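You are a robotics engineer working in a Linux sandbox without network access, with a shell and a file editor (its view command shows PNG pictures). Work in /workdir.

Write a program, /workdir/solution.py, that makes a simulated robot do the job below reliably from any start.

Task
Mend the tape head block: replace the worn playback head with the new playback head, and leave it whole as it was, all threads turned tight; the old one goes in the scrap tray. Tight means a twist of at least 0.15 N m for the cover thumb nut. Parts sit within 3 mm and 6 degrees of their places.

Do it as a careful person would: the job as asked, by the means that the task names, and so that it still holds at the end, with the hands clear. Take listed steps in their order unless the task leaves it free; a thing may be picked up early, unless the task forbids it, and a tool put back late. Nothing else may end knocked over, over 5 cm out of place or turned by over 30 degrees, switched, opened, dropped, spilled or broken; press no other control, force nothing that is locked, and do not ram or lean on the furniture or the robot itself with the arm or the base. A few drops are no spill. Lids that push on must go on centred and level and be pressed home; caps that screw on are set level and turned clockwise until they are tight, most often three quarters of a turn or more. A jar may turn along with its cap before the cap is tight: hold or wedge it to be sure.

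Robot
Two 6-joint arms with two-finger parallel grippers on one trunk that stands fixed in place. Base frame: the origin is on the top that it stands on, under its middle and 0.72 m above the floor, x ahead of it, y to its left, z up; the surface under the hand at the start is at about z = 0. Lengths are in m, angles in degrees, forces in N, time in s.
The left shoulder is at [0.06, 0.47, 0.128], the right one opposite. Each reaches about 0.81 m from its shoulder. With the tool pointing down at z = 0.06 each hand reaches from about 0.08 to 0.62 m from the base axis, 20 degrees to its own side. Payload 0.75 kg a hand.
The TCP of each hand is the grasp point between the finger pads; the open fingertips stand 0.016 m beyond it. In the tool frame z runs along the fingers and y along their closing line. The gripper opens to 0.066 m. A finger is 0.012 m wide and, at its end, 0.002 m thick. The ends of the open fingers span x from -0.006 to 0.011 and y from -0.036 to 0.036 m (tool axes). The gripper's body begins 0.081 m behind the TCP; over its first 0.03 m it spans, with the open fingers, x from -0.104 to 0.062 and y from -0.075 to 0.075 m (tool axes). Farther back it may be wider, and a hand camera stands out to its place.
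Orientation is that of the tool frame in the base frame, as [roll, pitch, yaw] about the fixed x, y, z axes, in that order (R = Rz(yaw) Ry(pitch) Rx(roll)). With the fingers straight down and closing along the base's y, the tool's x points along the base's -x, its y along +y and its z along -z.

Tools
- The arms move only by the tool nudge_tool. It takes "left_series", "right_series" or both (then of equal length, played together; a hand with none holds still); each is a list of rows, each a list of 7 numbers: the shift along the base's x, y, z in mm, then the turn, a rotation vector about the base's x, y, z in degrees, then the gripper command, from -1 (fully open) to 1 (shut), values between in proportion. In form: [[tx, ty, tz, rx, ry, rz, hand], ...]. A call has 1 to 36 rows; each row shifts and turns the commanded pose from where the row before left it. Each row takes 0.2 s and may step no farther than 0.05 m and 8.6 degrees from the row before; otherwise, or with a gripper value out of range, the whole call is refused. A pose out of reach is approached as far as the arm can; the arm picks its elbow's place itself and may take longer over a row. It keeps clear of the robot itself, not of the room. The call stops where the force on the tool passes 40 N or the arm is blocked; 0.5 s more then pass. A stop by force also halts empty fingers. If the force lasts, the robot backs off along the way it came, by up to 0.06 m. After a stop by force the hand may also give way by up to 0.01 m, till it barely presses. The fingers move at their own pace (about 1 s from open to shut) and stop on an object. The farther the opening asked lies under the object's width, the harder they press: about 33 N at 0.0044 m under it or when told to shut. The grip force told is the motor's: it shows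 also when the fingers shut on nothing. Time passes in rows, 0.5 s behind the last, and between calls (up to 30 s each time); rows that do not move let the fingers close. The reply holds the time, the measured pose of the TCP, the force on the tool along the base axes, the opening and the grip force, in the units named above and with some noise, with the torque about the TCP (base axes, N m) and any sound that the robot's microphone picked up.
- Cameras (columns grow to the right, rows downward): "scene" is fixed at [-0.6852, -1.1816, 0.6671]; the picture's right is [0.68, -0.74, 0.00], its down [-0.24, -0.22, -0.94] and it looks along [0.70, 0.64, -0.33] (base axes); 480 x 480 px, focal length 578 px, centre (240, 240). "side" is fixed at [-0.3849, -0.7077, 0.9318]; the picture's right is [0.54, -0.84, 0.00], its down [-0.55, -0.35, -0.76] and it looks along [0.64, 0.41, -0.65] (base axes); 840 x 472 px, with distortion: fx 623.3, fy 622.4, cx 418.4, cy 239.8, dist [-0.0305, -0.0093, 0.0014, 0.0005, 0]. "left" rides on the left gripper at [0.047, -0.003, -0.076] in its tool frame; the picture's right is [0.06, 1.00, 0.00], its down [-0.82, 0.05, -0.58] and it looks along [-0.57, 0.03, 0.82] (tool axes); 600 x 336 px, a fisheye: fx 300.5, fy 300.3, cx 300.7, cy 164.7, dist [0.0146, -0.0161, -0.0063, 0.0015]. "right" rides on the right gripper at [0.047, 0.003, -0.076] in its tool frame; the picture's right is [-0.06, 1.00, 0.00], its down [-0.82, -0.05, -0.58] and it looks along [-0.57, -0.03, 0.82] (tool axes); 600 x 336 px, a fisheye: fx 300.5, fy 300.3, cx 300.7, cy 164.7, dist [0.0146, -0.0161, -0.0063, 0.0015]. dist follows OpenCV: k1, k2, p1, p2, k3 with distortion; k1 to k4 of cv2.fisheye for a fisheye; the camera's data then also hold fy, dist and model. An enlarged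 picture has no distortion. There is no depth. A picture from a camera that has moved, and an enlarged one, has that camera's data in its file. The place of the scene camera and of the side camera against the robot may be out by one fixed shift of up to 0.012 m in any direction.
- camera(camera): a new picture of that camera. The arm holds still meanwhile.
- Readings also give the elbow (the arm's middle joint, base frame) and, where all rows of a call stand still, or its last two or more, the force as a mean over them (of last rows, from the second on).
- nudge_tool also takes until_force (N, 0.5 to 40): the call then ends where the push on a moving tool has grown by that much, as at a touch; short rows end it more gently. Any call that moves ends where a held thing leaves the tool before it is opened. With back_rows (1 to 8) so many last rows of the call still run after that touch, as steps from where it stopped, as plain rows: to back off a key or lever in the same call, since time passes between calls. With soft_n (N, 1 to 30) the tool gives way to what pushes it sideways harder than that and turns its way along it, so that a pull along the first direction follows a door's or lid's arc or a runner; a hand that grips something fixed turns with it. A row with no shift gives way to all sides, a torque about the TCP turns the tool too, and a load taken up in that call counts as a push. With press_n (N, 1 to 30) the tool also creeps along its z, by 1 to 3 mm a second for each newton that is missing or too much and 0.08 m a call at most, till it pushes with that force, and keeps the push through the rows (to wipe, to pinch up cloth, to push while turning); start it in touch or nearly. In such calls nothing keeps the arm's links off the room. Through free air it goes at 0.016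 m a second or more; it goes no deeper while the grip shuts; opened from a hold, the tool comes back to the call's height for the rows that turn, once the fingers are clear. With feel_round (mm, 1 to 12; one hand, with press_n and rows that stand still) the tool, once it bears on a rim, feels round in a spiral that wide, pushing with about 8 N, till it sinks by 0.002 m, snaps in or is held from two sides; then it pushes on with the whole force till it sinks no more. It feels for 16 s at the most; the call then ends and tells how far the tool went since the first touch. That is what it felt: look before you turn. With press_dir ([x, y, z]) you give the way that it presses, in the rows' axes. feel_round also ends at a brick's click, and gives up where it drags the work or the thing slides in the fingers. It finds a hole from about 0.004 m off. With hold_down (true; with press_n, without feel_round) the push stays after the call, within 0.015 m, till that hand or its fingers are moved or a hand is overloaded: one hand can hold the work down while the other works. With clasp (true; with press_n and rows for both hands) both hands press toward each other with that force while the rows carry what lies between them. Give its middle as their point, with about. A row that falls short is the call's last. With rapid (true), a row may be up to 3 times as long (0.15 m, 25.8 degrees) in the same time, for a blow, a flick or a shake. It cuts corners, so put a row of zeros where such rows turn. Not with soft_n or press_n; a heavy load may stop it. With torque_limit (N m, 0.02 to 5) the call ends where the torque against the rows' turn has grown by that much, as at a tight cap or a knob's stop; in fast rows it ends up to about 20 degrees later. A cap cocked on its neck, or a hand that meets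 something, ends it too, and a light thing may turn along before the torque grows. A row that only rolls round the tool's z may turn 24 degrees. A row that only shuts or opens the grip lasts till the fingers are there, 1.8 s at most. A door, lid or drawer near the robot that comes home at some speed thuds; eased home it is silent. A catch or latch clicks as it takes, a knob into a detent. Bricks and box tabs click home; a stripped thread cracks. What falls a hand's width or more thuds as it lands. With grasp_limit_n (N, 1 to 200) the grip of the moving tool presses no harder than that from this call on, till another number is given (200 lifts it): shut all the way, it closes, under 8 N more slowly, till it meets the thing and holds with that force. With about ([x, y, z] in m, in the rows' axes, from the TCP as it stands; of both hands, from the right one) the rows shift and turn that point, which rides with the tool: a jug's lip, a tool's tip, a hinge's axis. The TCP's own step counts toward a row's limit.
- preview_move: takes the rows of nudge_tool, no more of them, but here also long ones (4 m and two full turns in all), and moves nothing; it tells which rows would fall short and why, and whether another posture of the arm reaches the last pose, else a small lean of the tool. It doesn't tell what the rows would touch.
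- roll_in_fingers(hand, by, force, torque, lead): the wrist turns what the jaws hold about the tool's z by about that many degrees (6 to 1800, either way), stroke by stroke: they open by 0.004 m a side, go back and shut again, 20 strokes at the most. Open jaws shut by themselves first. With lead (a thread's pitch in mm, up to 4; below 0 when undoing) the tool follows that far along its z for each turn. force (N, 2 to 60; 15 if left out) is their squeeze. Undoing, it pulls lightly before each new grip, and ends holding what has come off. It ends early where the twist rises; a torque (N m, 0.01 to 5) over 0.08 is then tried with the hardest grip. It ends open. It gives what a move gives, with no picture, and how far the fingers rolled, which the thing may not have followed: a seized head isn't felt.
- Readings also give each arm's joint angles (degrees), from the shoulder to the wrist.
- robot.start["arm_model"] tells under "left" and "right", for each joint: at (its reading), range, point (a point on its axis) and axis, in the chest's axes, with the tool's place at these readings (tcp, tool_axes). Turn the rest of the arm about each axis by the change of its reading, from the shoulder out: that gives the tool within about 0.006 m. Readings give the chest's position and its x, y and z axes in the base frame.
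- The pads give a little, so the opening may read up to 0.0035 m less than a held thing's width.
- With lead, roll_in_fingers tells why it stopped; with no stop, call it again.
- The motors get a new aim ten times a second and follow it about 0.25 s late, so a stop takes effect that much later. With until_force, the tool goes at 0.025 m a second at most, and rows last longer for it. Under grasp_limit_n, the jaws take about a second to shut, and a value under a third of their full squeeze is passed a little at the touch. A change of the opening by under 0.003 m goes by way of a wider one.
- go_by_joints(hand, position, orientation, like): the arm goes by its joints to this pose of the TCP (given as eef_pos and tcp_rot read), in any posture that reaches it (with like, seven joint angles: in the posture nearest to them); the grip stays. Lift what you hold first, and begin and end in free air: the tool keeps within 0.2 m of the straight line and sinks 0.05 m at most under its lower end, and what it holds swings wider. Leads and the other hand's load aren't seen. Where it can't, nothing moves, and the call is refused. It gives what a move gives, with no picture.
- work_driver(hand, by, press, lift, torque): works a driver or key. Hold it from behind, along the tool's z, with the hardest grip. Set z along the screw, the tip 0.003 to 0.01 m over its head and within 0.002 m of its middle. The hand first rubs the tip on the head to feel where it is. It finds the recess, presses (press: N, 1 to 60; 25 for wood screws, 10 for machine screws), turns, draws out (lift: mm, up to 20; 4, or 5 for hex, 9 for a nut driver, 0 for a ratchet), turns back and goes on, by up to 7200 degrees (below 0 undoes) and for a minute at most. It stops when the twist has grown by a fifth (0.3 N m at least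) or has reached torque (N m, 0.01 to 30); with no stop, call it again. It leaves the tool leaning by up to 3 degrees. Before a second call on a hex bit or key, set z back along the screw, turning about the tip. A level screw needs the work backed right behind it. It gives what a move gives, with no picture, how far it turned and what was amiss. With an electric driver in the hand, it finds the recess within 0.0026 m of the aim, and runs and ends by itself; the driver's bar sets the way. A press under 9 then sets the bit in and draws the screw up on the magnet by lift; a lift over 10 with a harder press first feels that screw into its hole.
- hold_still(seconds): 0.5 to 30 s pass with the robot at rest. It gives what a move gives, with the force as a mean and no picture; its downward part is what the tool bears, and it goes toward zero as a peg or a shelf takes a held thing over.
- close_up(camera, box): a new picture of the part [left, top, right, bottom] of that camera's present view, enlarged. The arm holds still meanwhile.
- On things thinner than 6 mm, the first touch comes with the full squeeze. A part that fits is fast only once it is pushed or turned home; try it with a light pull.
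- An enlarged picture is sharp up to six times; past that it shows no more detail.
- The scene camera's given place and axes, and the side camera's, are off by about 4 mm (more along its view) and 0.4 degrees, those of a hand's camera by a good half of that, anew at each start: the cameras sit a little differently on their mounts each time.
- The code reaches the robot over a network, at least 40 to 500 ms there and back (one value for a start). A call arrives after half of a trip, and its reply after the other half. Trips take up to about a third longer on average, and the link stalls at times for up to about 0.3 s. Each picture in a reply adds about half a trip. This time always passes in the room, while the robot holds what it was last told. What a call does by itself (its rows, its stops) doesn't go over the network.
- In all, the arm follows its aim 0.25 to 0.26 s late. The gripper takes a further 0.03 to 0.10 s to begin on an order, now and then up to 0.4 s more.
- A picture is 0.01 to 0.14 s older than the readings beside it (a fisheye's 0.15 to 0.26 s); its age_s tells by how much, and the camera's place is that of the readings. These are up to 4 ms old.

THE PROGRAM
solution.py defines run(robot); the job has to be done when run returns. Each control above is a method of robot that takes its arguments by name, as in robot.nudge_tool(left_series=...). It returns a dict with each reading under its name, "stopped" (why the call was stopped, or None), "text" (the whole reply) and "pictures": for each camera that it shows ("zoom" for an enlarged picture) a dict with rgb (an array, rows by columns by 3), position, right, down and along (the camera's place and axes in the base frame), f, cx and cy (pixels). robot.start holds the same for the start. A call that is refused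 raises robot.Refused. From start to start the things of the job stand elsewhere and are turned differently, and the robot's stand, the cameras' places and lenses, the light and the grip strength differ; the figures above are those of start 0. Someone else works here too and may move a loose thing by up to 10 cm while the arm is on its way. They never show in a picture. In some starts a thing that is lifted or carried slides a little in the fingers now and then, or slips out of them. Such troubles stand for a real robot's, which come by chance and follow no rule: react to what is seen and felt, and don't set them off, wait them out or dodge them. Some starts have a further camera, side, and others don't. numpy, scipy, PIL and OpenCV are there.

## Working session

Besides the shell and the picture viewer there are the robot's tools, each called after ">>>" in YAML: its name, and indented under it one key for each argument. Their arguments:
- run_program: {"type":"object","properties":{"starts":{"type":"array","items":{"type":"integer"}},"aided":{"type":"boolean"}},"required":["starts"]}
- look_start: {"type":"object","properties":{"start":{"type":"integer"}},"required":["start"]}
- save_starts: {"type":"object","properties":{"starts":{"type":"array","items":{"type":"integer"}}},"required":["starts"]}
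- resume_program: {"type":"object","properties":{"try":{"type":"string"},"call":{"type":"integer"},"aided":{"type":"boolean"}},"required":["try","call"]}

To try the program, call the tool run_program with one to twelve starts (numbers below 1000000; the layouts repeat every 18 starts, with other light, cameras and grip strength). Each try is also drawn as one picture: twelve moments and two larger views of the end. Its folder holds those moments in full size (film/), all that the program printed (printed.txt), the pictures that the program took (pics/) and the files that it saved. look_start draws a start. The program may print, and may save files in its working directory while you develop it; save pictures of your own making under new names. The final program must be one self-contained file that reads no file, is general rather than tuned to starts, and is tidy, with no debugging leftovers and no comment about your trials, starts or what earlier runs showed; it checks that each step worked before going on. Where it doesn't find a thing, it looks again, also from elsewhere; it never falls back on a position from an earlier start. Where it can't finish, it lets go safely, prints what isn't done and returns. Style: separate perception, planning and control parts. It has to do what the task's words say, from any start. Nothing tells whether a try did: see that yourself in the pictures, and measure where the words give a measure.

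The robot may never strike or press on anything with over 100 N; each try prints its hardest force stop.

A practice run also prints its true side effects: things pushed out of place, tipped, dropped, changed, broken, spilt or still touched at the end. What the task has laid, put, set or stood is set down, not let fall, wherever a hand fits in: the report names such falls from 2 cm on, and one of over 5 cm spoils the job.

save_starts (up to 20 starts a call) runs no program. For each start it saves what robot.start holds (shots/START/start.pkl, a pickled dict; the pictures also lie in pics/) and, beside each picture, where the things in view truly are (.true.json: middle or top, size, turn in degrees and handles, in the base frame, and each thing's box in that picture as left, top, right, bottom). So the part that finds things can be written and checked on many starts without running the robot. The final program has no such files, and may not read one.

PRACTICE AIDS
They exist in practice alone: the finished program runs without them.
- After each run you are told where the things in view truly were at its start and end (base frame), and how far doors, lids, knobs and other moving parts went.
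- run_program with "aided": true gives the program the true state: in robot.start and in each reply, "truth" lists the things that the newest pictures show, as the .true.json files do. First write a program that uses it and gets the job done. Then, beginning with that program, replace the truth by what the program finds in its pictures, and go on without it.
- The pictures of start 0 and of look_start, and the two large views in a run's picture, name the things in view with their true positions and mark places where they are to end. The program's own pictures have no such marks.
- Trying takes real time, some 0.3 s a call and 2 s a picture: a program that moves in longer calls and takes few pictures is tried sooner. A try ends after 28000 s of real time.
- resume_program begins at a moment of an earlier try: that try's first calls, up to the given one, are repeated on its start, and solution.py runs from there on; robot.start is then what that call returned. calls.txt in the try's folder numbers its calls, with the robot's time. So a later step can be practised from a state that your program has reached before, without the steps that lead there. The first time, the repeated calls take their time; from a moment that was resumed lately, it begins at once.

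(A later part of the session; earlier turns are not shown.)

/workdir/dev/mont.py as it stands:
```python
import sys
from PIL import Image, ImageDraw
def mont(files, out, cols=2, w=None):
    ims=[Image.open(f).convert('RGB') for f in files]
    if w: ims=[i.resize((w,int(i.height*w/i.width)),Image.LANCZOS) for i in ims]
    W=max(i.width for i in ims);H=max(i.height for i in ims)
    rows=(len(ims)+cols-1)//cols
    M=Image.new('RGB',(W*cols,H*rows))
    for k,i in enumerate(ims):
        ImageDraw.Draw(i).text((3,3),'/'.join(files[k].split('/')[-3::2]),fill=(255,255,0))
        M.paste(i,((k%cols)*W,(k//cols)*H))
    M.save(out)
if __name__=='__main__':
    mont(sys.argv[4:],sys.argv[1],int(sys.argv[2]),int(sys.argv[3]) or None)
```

>>> resume_program:
  try: "013_start4"
  call: 90
  aided: true

```text
start 4: the program ran to its end; ended at 558 s after 77 calls; force stops 0; side effects: none; picture: runs/014_start4/film.png
truly, at the start (base frame, m): head block plate middle [0.248, -0.1, 0.037], turned -102.0 degrees; tape guide middle [0.224, -0.013, 0.032], turned -102.0 degrees; tape guide middle [0.191, -0.17, 0.032], turned -102.0 degrees; hum shield middle [0.238, -0.147, 0.037], turned -102.0 degrees; head cover middle [0.248, -0.1, 0.067], turned -102.0 degrees; erase head middle [0.258, -0.053, 0.035], turned -102.0 degrees; record head middle [0.248, -0.1, 0.035], turned -102.0 degrees; playback head middle [0.371, -0.088, 0.016], turned 86.0 degrees; cover thumb nut middle [0.266, -0.013, 0.069], turned -102.0 degrees; cover thumb nut middle [0.23, -0.186, 0.069], turned -102.0 degrees; worn playback head middle [0.238, -0.147, 0.035], turned -102.0 degrees; scrap top [0.266, 0.114, 0.004], turned -85.0 degrees; scrap tray middle [0.266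, 0.114, 0.011], turned -85.0 degrees; head block leaflet middle [0.559, -0.466, 0.133], turned -104.0 degrees; spare head board middle [0.344, -0.298, 0.009], turned -85.0 degrees
truly, at the end (base frame, m): head block plate middle [0.248, -0.099, 0.037], turned -102.0 degrees; tape guide middle [0.224, -0.013, 0.032], turned -102.0 degrees; tape guide middle [0.191, -0.169, 0.032], turned -102.0 degrees; hum shield middle [0.359, -0.19, 0.02], turned -89.0 degrees; head cover middle [0.131, -0.148, 0.009], turned 79.0 degrees; erase head middle [0.258, -0.052, 0.035], turned -102.0 degrees; record head middle [0.248, -0.099, 0.035], turned -102.0 degrees; playback head middle [0.371, -0.088, 0.016], turned 86.0 degrees; cover thumb nut middle [0.253, -0.27, 0.008], turned 13.0 degrees; cover thumb nut middle [0.214, -0.291, 0.008], turned 35.0 degrees; worn playback head middle [0.293, -0.234, 0.016], turned -89.0 degrees; scrap top [0.266, 0.114, 0.004], turned -85.0 degrees; spare head board middle [0.344, -0.298, 0.009], turned -85.0 degrees; scrap tray middle [0.266, 0.114, 0.011], turned -85.0 degrees; head block leaflet middle [0.559, -0.466, 0.133], turned -104.0 degrees
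truly, parts that move: brown carton left bottom flap turns from 90 (shut) to 0 (open) degrees: 0 at the start, 0 to 0 on the way, 0 at the end; brown carton back bottom flap turns from 90 (shut) to 0 (open) degrees: 0 at the start, 0 to 0 on the way, 0 at the end; brown carton front bottom flap turns from 90 (shut) to 0 (open) degrees: 0 at the start, 0 to 0 on the way, 0 at the end
11.03] tilt=[-0.07 -0.08] lag=[-0.06 -1.01 -0.67 -0.01  0.17  0.03] F=[2.3, 2.1, -0.9] T=[-0.09, 0.05, -0.02] gap=0.03 gf=32.9 stop=None
    hum shield [48.26  2.55 85.96] 1.4222386665719
    worn playback head [46.51  1.12 34.96] 0.4222386665719
put True [ 358.39 -191.57   45.04] [-2.6, -3.0, -0.1]
#37 block sup=0.82 n=137 innov=[-0.36 -0.23 -0.03] [-0.01  0.06  0.01] -> [246.93 -99.94   0.04] -102.4
#39 block sup=0.83 n=229 innov=[ 0.15  0.15 -0.02] [ 0.01  0.13 -0.06] -> [ 246.96 -100.14    0.04] -102.4
#41 block sup=0.84 n=110 innov=[ 0.28 -0.15 -0.26] [-0.04 -0.03 -0.04] -> [ 246.85 -100.18    0.04] -102.4
#43 block sup=0.85 n=165 innov=[-0.2   0.05  0.42] [ 0.12 -0.06  0.05] -> [ 246.9  -100.09    0.06] -102.4
   settle True 2 [ 0.32  0.25 -0.58] [ 0.1   0.12 -0.01] leads [-0.24 -1.05 -0.41 -0.1  -0.39 -0.19  0.15  1.05  0.59  0.1   0.21  0.07]
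#46 head t=503.5 inblock=[48.77 -0.85 54.  ] tilt=[0.03 0.08] lag=[-0.18 -0.95 -0.6   0.1   0.15 -0.34] F=[-0.3, -1.9, -1.5] T=[0.16, -0.04, 0.0] gap=0.0297 gf=0.1 stop=None
#48 grip t=505.1 inblock=[48.68 -0.97 54.21] tilt=[ 0.03 -0.03] lag=[-0.15 -0.95 -0.55 -0.02  0.08 -0.24] F=[-0.6, -1.9, 0.1] T=[0.2, -0.07, -0.02] gap=0.0214 gf=33.3 stop=None
#50 up t=506.9 inblock=[48.78 -0.97 55.22] tilt=[ 0.12 -0.03] lag=[-0.05 -1.43 -0.57  0.03  0.52  0.03] F=[1.8, 4.1, 0.4] T=[-0.17, 0.04, 0.02] gap=0.0213 gf=33.3 stop=None
#51 up t=508.5 inblock=[48.75 -0.9  56.45] tilt=[ 0.31 -0.14] lag=[-0.02 -1.92 -0.71 -0.03  0.93  0.2 ] F=[4.0, 7.4, -9.7] T=[0.22, -0.17, 0.04] gap=0.0214 gf=33.2 stop=None
#52 up t=510.3 inblock=[48.3  -0.87 68.83] tilt=[0.01 0.03] lag=[-0.08 -1.08 -0.27  0.06 -0.01 -0.05] F=[1.0, 2.0, -0.3] T=[-0.16, 0.14, -0.04] gap=0.0213 gf=32.7 stop=None
#53 up t=511.7 inblock=[49.25 -1.66 74.46] tilt=[ 0.11 -0.08] lag=[-0.11 -0.91 -0.38 -0.03 -0.21 -0.01] F=[0.6, 2.0, 0.5] T=[-0.15, 0.04, 0.01] gap=0.0213 gf=33.1 stop=None
    head block plate [-1.29  0.86 36.94] 0.3894705210891516
    worn playback head [47.95  0.43 55.93] 0.3894705210891516
put True [ 289.69 -234.92   35.16] [0.4, -1.4, 1.8]
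#63 block sup=0.83 n=136 innov=[-0.02 -0.05 -0.18] [-0.05  0.04 -0.01] -> [246.91 -99.99   0.06] -102.4
#65 block sup=0.86 n=145 innov=[0.11 0.28 0.17] [ 0.14 -0.07  0.06] -> [ 247.11 -100.09    0.07] -102.3
#67 block sup=0.82 n=227 innov=[-0.17 -0.2  -0.12] [ 0.02  0.17 -0.03] -> [247.01 -99.99   0.07] -102.3
#69 block sup=0.87 n=106 innov=[ 0.34 -0.15  0.01] [-0.05 -0.04 -0.06] -> [ 246.87 -100.14    0.07] -102.3
```

```bash
cd /workdir; ls runs; cat runs/014*/printed.txt | cut -c1-210 | head -75
```

```text
002_start0
003_start4
004_start11
004_start16
004_start3
004_start4
004_start9
005_start4
005_start8
006_start5
007_start4
008_start4
009_start4
010_start4
011_start4
012_start4
013_start4
014_start4
put True [ 129.58 -149.34   22.67] [-0.3, -1.5, -1.2]
#10 block sup=0.82 n=214 innov=[ 0.19 -0.16  0.13] [ 0.06  0.09 -0.13] -> [ 246.85 -100.43   -0.01] -102.4
#12 block sup=0.83 n=274 innov=[-0.02 -0.12 -0.3 ] [-0.07  0.21 -0.02] -> [ 246.84 -100.45   -0.01] -102.4
#14 block sup=0.83 n=153 innov=[-0.29 -0.18 -0.59] [-0.03 -0.08  0.01] -> [ 246.75 -100.03    0.  ] -102.4
#16 block sup=0.75 n=177 innov=[ 0.33  0.33 -0.13] [ 0.08  0.06 -0.09] -> [ 246.88 -100.29    0.01] -102.5
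#18 block sup=0.79 n=221 innov=[0.14 0.09 0.37] [ 0.2  -0.05  0.06] -> [ 246.93 -100.35    0.03] -102.4
   settle True 4 [-0.12 -0.04 -0.8 ] [-0.07  0.12 -0.17] leads [-0.46 -1.12 -0.57 -0.1  -0.25 -0.42  0.15  0.95  0.4   0.16  0.37 -0.06]
#23 shield t=461.2 inblock=[48.87  0.41 60.91] tilt=[-0.03 -0.15] lag=[ 0.02 -0.99 -0.64 -0.14  0.11 -0.13] F=[-0.3, -2.1, -2.6] T=[0.19, -0.08, 0.03] gap=0.0394 gf=0.0 stop=None
#25 grip t=462.8 inblock=[48.42  0.22 61.3 ] tilt=[-0.03 -0.05] lag=[-0.08 -0.99 -0.55 -0.04  0.05 -0.08] F=[0.1, 2.2, 0.6] T=[-0.12, 0.1, -0.07] gap=0.03 gf=33.1 stop=None
#27 up t=467.0 inblock=[ 49.01   0.62 111.03] tilt=[-0.07 -0.08] lag=[-0.06 -1.01 -0.67 -0.01  0.17  0.03] F=[2.3, 2.1, -0.9] T=[-0.09, 0.05, -0.02] gap=0.03 gf=32.9 stop=None
    hum shield [48.26  2.55 85.96] 1.4222386665719
    worn playback head [46.51  1.12 34.96] 0.4222386665719
put True [ 358.39 -191.57   45.04] [-2.6, -3.0, -0.1]
#37 block sup=0.82 n=137 innov=[-0.36 -0.23 -0.03] [-0.01  0.06  0.01] -> [246.93 -99.94   0.04] -102.4
#39 block sup=0.83 n=229 innov=[ 0.15  0.15 -0.02] [ 0.01  0.13 -0.06] -> [ 246.96 -100.14    0.04] -102.4
#41 block sup=0.84 n=110 innov=[ 0.28 -0.15 -0.26] [-0.04 -0.03 -0.04] -> [ 246.85 -100.18    0.04] -102.4
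#43 block sup=0.85 n=165 innov=[-0.2   0.05  0.42] [ 0.12 -0.06  0.05] -> [ 246.9  -100.09    0.06] -102.4
   settle True 2 [ 0.32  0.25 -0.58] [ 0.1   0.12 -0.01] leads [-0.24 -1.05 -0.41 -0.1  -0.39 -0.19  0.15  1.05  0.59  0.1   0.21  0.07]
#46 head t=503.5 inblock=[48.77 -0.85 54.  ] tilt=[0.03 0.08] lag=[-0.18 -0.95 -0.6   0.1   0.15 -0.34] F=[-0.3, -1.9, -1.5] T=[0.16, -0.04, 0.0] gap=0.0297 gf=0.1 stop=None
#48 grip t=505.1 inblock=[48.68 -0.97 54.21] tilt=[ 0.03 -0.03] lag=[-0.15 -0.95 -0.55 -0.02  0.08 -0.24] F=[-0.6, -1.9, 0.1] T=[0.2, -0.07, -0.02] gap=0.0214 gf=33.3 stop=None
#50 up t=506.9 inblock=[48.78 -0.97 55.22] tilt=[ 0.12 -0.03] lag=[-0.05 -1.43 -0.57  0.03  0.52  0.03] F=[1.8, 4.1, 0.4] T=[-0.17, 0.04, 0.02] gap=0.0213 gf=33.3 stop=None
#51 up t=508.5 inblock=[48.75 -0.9  56.45] tilt=[ 0.31 -0.14] lag=[-0.02 -1.92 -0.71 -0.03  0.93  0.2 ] F=[4.0, 7.4, -9.7] T=[0.22, -0.17, 0.04] gap=0.0214 gf=33.2 stop=None
#52 up t=510.3 inblock=[48.3  -0.87 68.83] tilt=[0.01 0.03] lag=[-0.08 -1.08 -0.27  0.06 -0.01 -0.05] F=[1.0, 2.0, -0.3] T=[-0.16, 0.14, -0.04] gap=0.0213 gf=32.7 stop=None
#53 up t=511.7 inblock=[49.25 -1.66 74.46] tilt=[ 0.11 -0.08] lag=[-0.11 -0.91 -0.38 -0.03 -0.21 -0.01] F=[0.6, 2.0, 0.5] T=[-0.15, 0.04, 0.01] gap=0.0213 gf=33.1 stop=None
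    head block plate [-1.29  0.86 36.94] 0.3894705210891516
    worn playback head [47.95  0.43 55.93] 0.3894705210891516
put True [ 289.69 -234.92   35.16] [0.4, -1.4, 1.8]
#63 block sup=0.83 n=136 innov=[-0.02 -0.05 -0.18] [-0.05  0.04 -0.01] -> [246.91 -99.99   0.06] -102.4
#65 block sup=0.86 n=145 innov=[0.11 0.28 0.17] [ 0.14 -0.07  0.06] -> [ 247.11 -100.09    0.07] -102.3
#67 block sup=0.82 n=227 innov=[-0.17 -0.2  -0.12] [ 0.02  0.17 -0.03] -> [247.01 -99.99   0.07] -102.3
#69 block sup=0.87 n=106 innov=[ 0.34 -0.15  0.01] [-0.05 -0.04 -0.06] -> [ 246.87 -100.14    0.07] -102.3
```

```bash
cd /workdir; ls runs/014_start4/pics/*zoom.png | wc -l; python dev/mont.py dev/m.png 4 500 $(ls runs/014_start4/pics/*zoom.png | sed -n '2p;3p;5p;7p;8p;9p;11p;12p;14p;16p;17p;18p');  python dev/mont.py dev/m2.png 4 500 $(ls runs/014_start4/pics/*zoom.png | sed -n '19,26p') runs/013_start4/pics/$(ls runs/013_start4/pics | grep zoom.png | tail -1)
```

```text
27
```

View /workdir/dev/m.png

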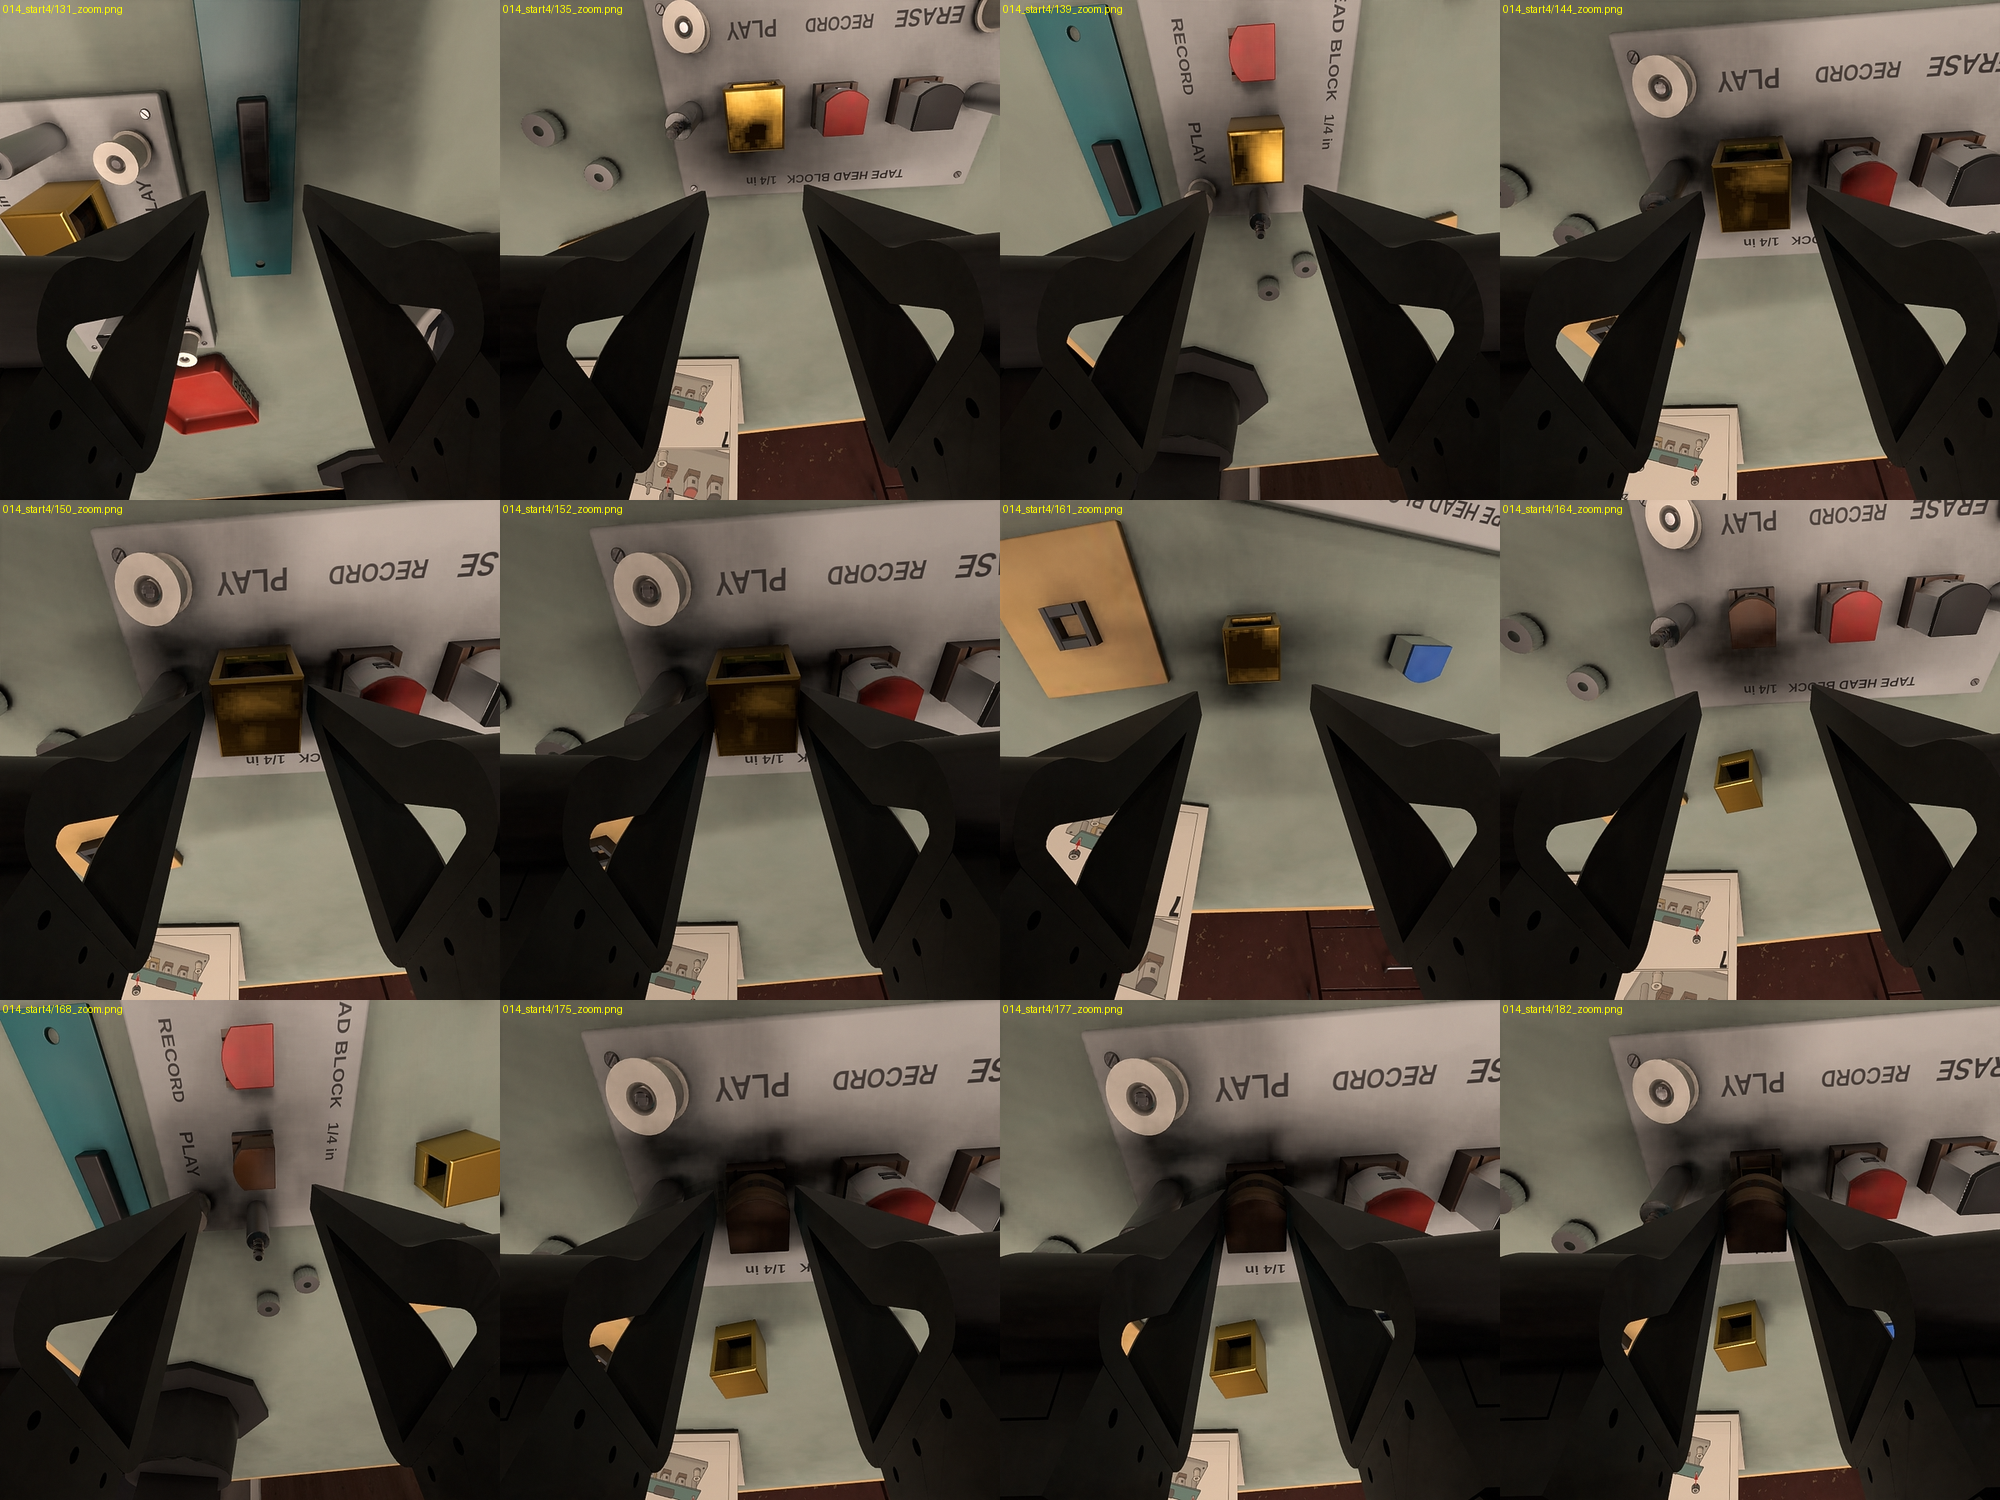

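View /workdir/dev/m2.png

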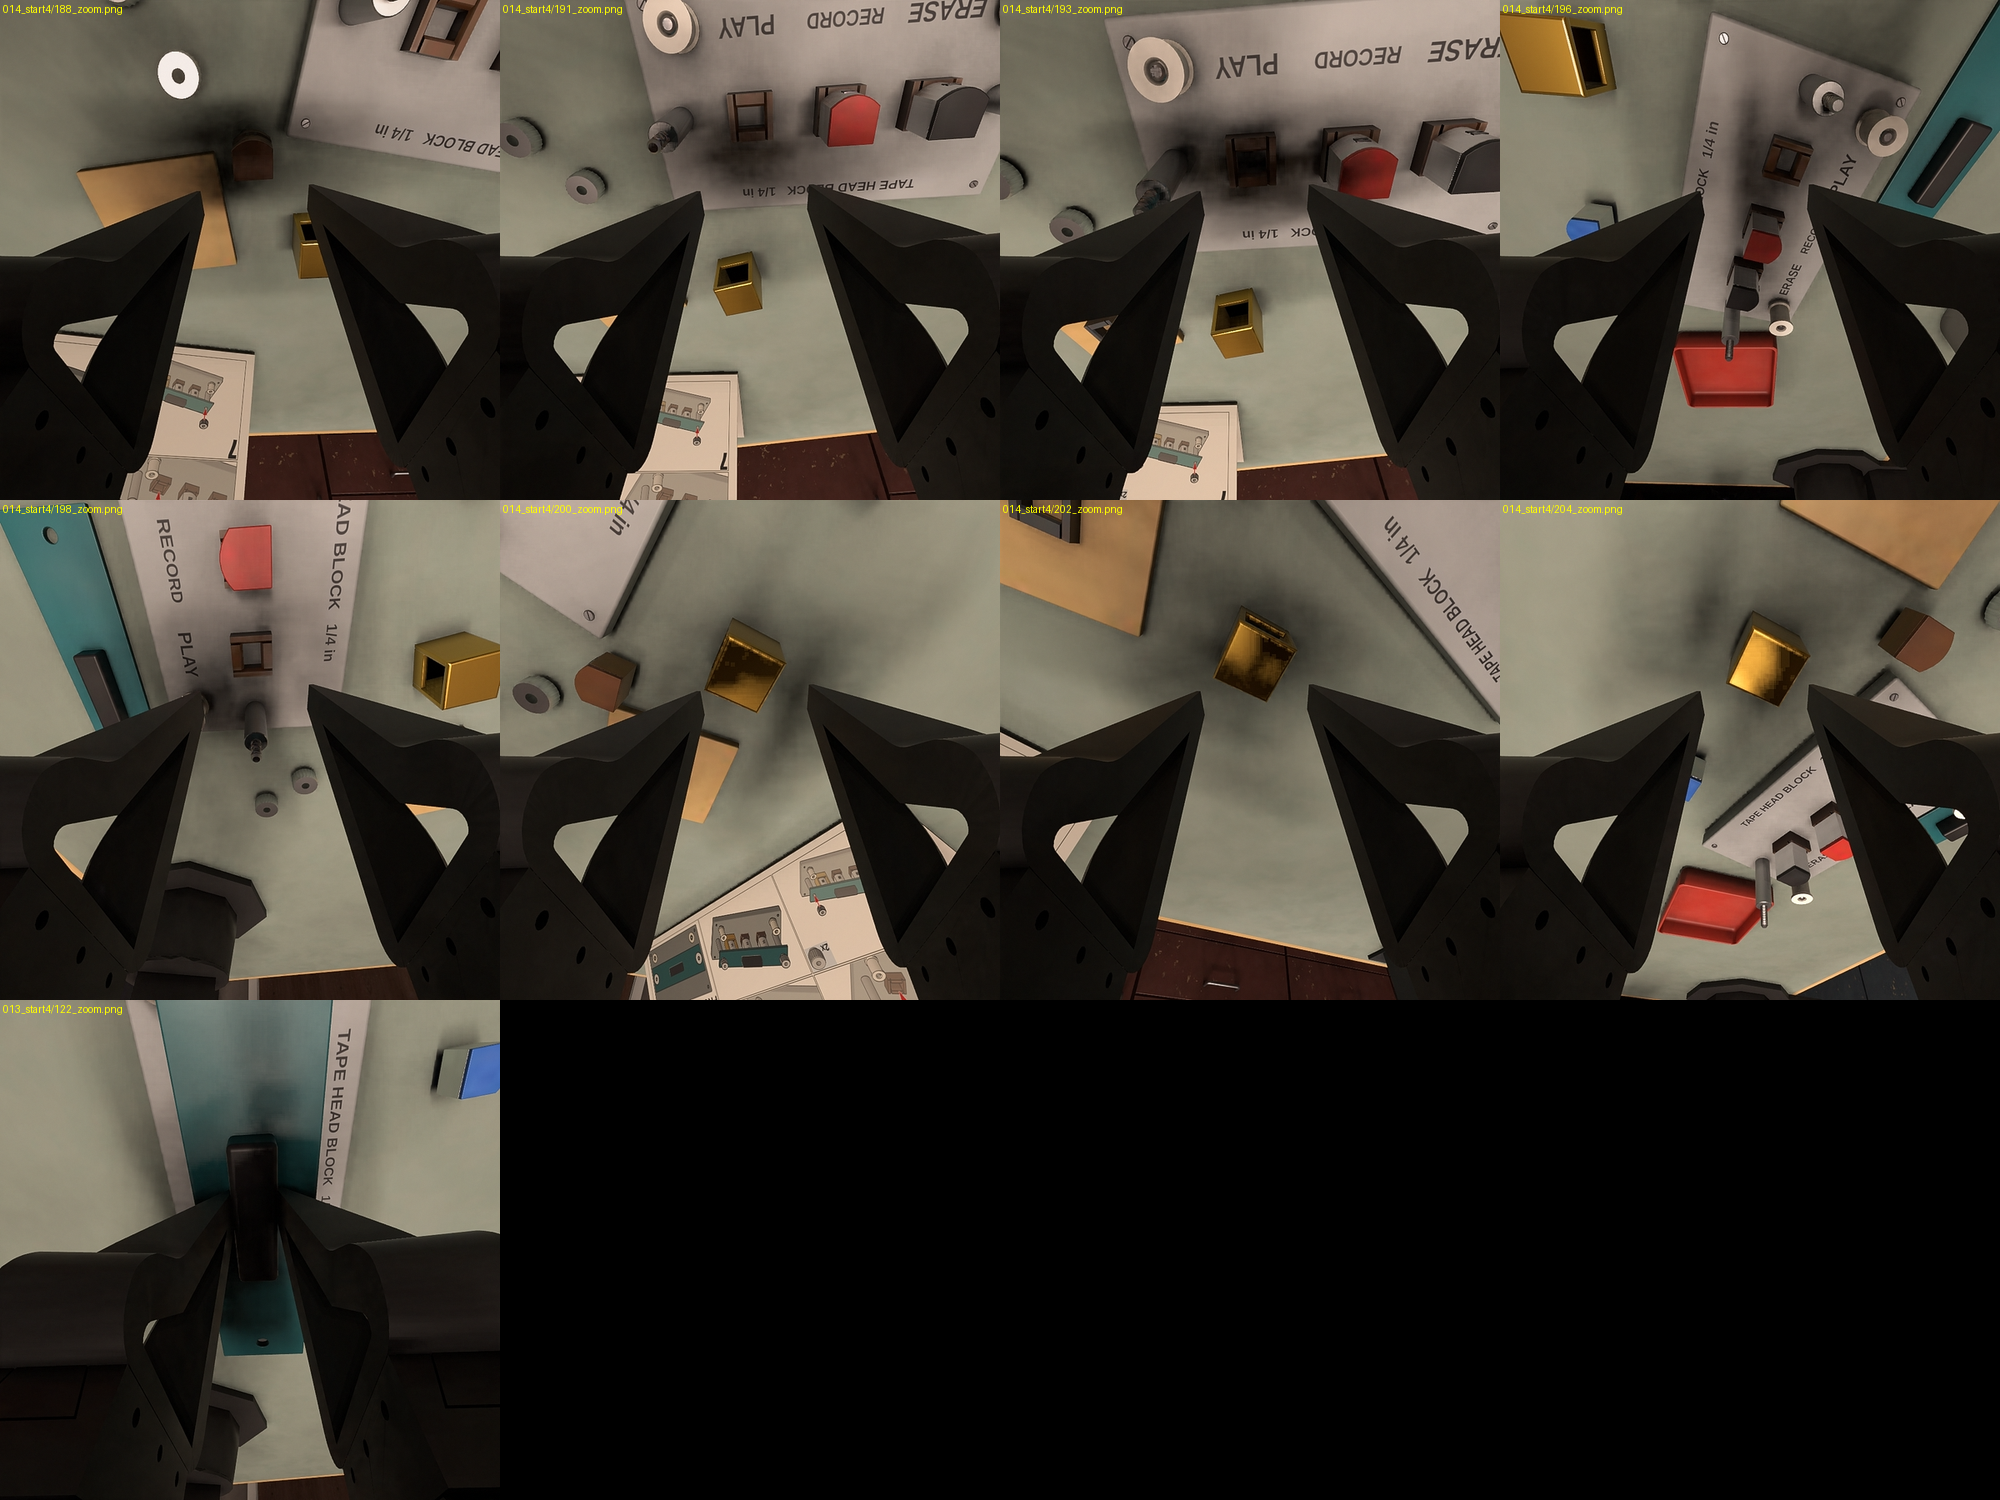

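```bash
cd /workdir; ls; wc -l dev/src/*.py dev/*.py; cat dev/xbuild.sh
```

```text
dev
pics
runs
shots
solution.py
start0
  164 dev/src/arm.py
  119 dev/src/fit.py
   77 dev/src/geom.py
   54 dev/src/kin.py
   60 dev/src/models.py
   43 dev/src/plan.py
   99 dev/src/shape.py
   50 dev/src/view.py
  105 dev/src/world.py
    7 dev/a1.py
   11 dev/a2.py
   37 dev/bundle.py
   45 dev/f1.py
   17 dev/j1.py
   20 dev/j2.py
   34 dev/lib.py
   14 dev/mont.py
   28 dev/t1.py
   33 dev/t2.py
   32 dev/t3.py
   23 dev/t4.py
    4 dev/t5.py
   21 dev/t6.py
   29 dev/t7.py
   13 dev/t8.py
   83 dev/xbase.py
 1222 total
#!/bin/bash
# experiment build: library parts + xbase + stdin
cd /workdir; (for n in $(cat dev/parts.txt); do cat dev/src/$n.py; echo; echo; done; cat dev/xbase.py; cat) > solution.py
```

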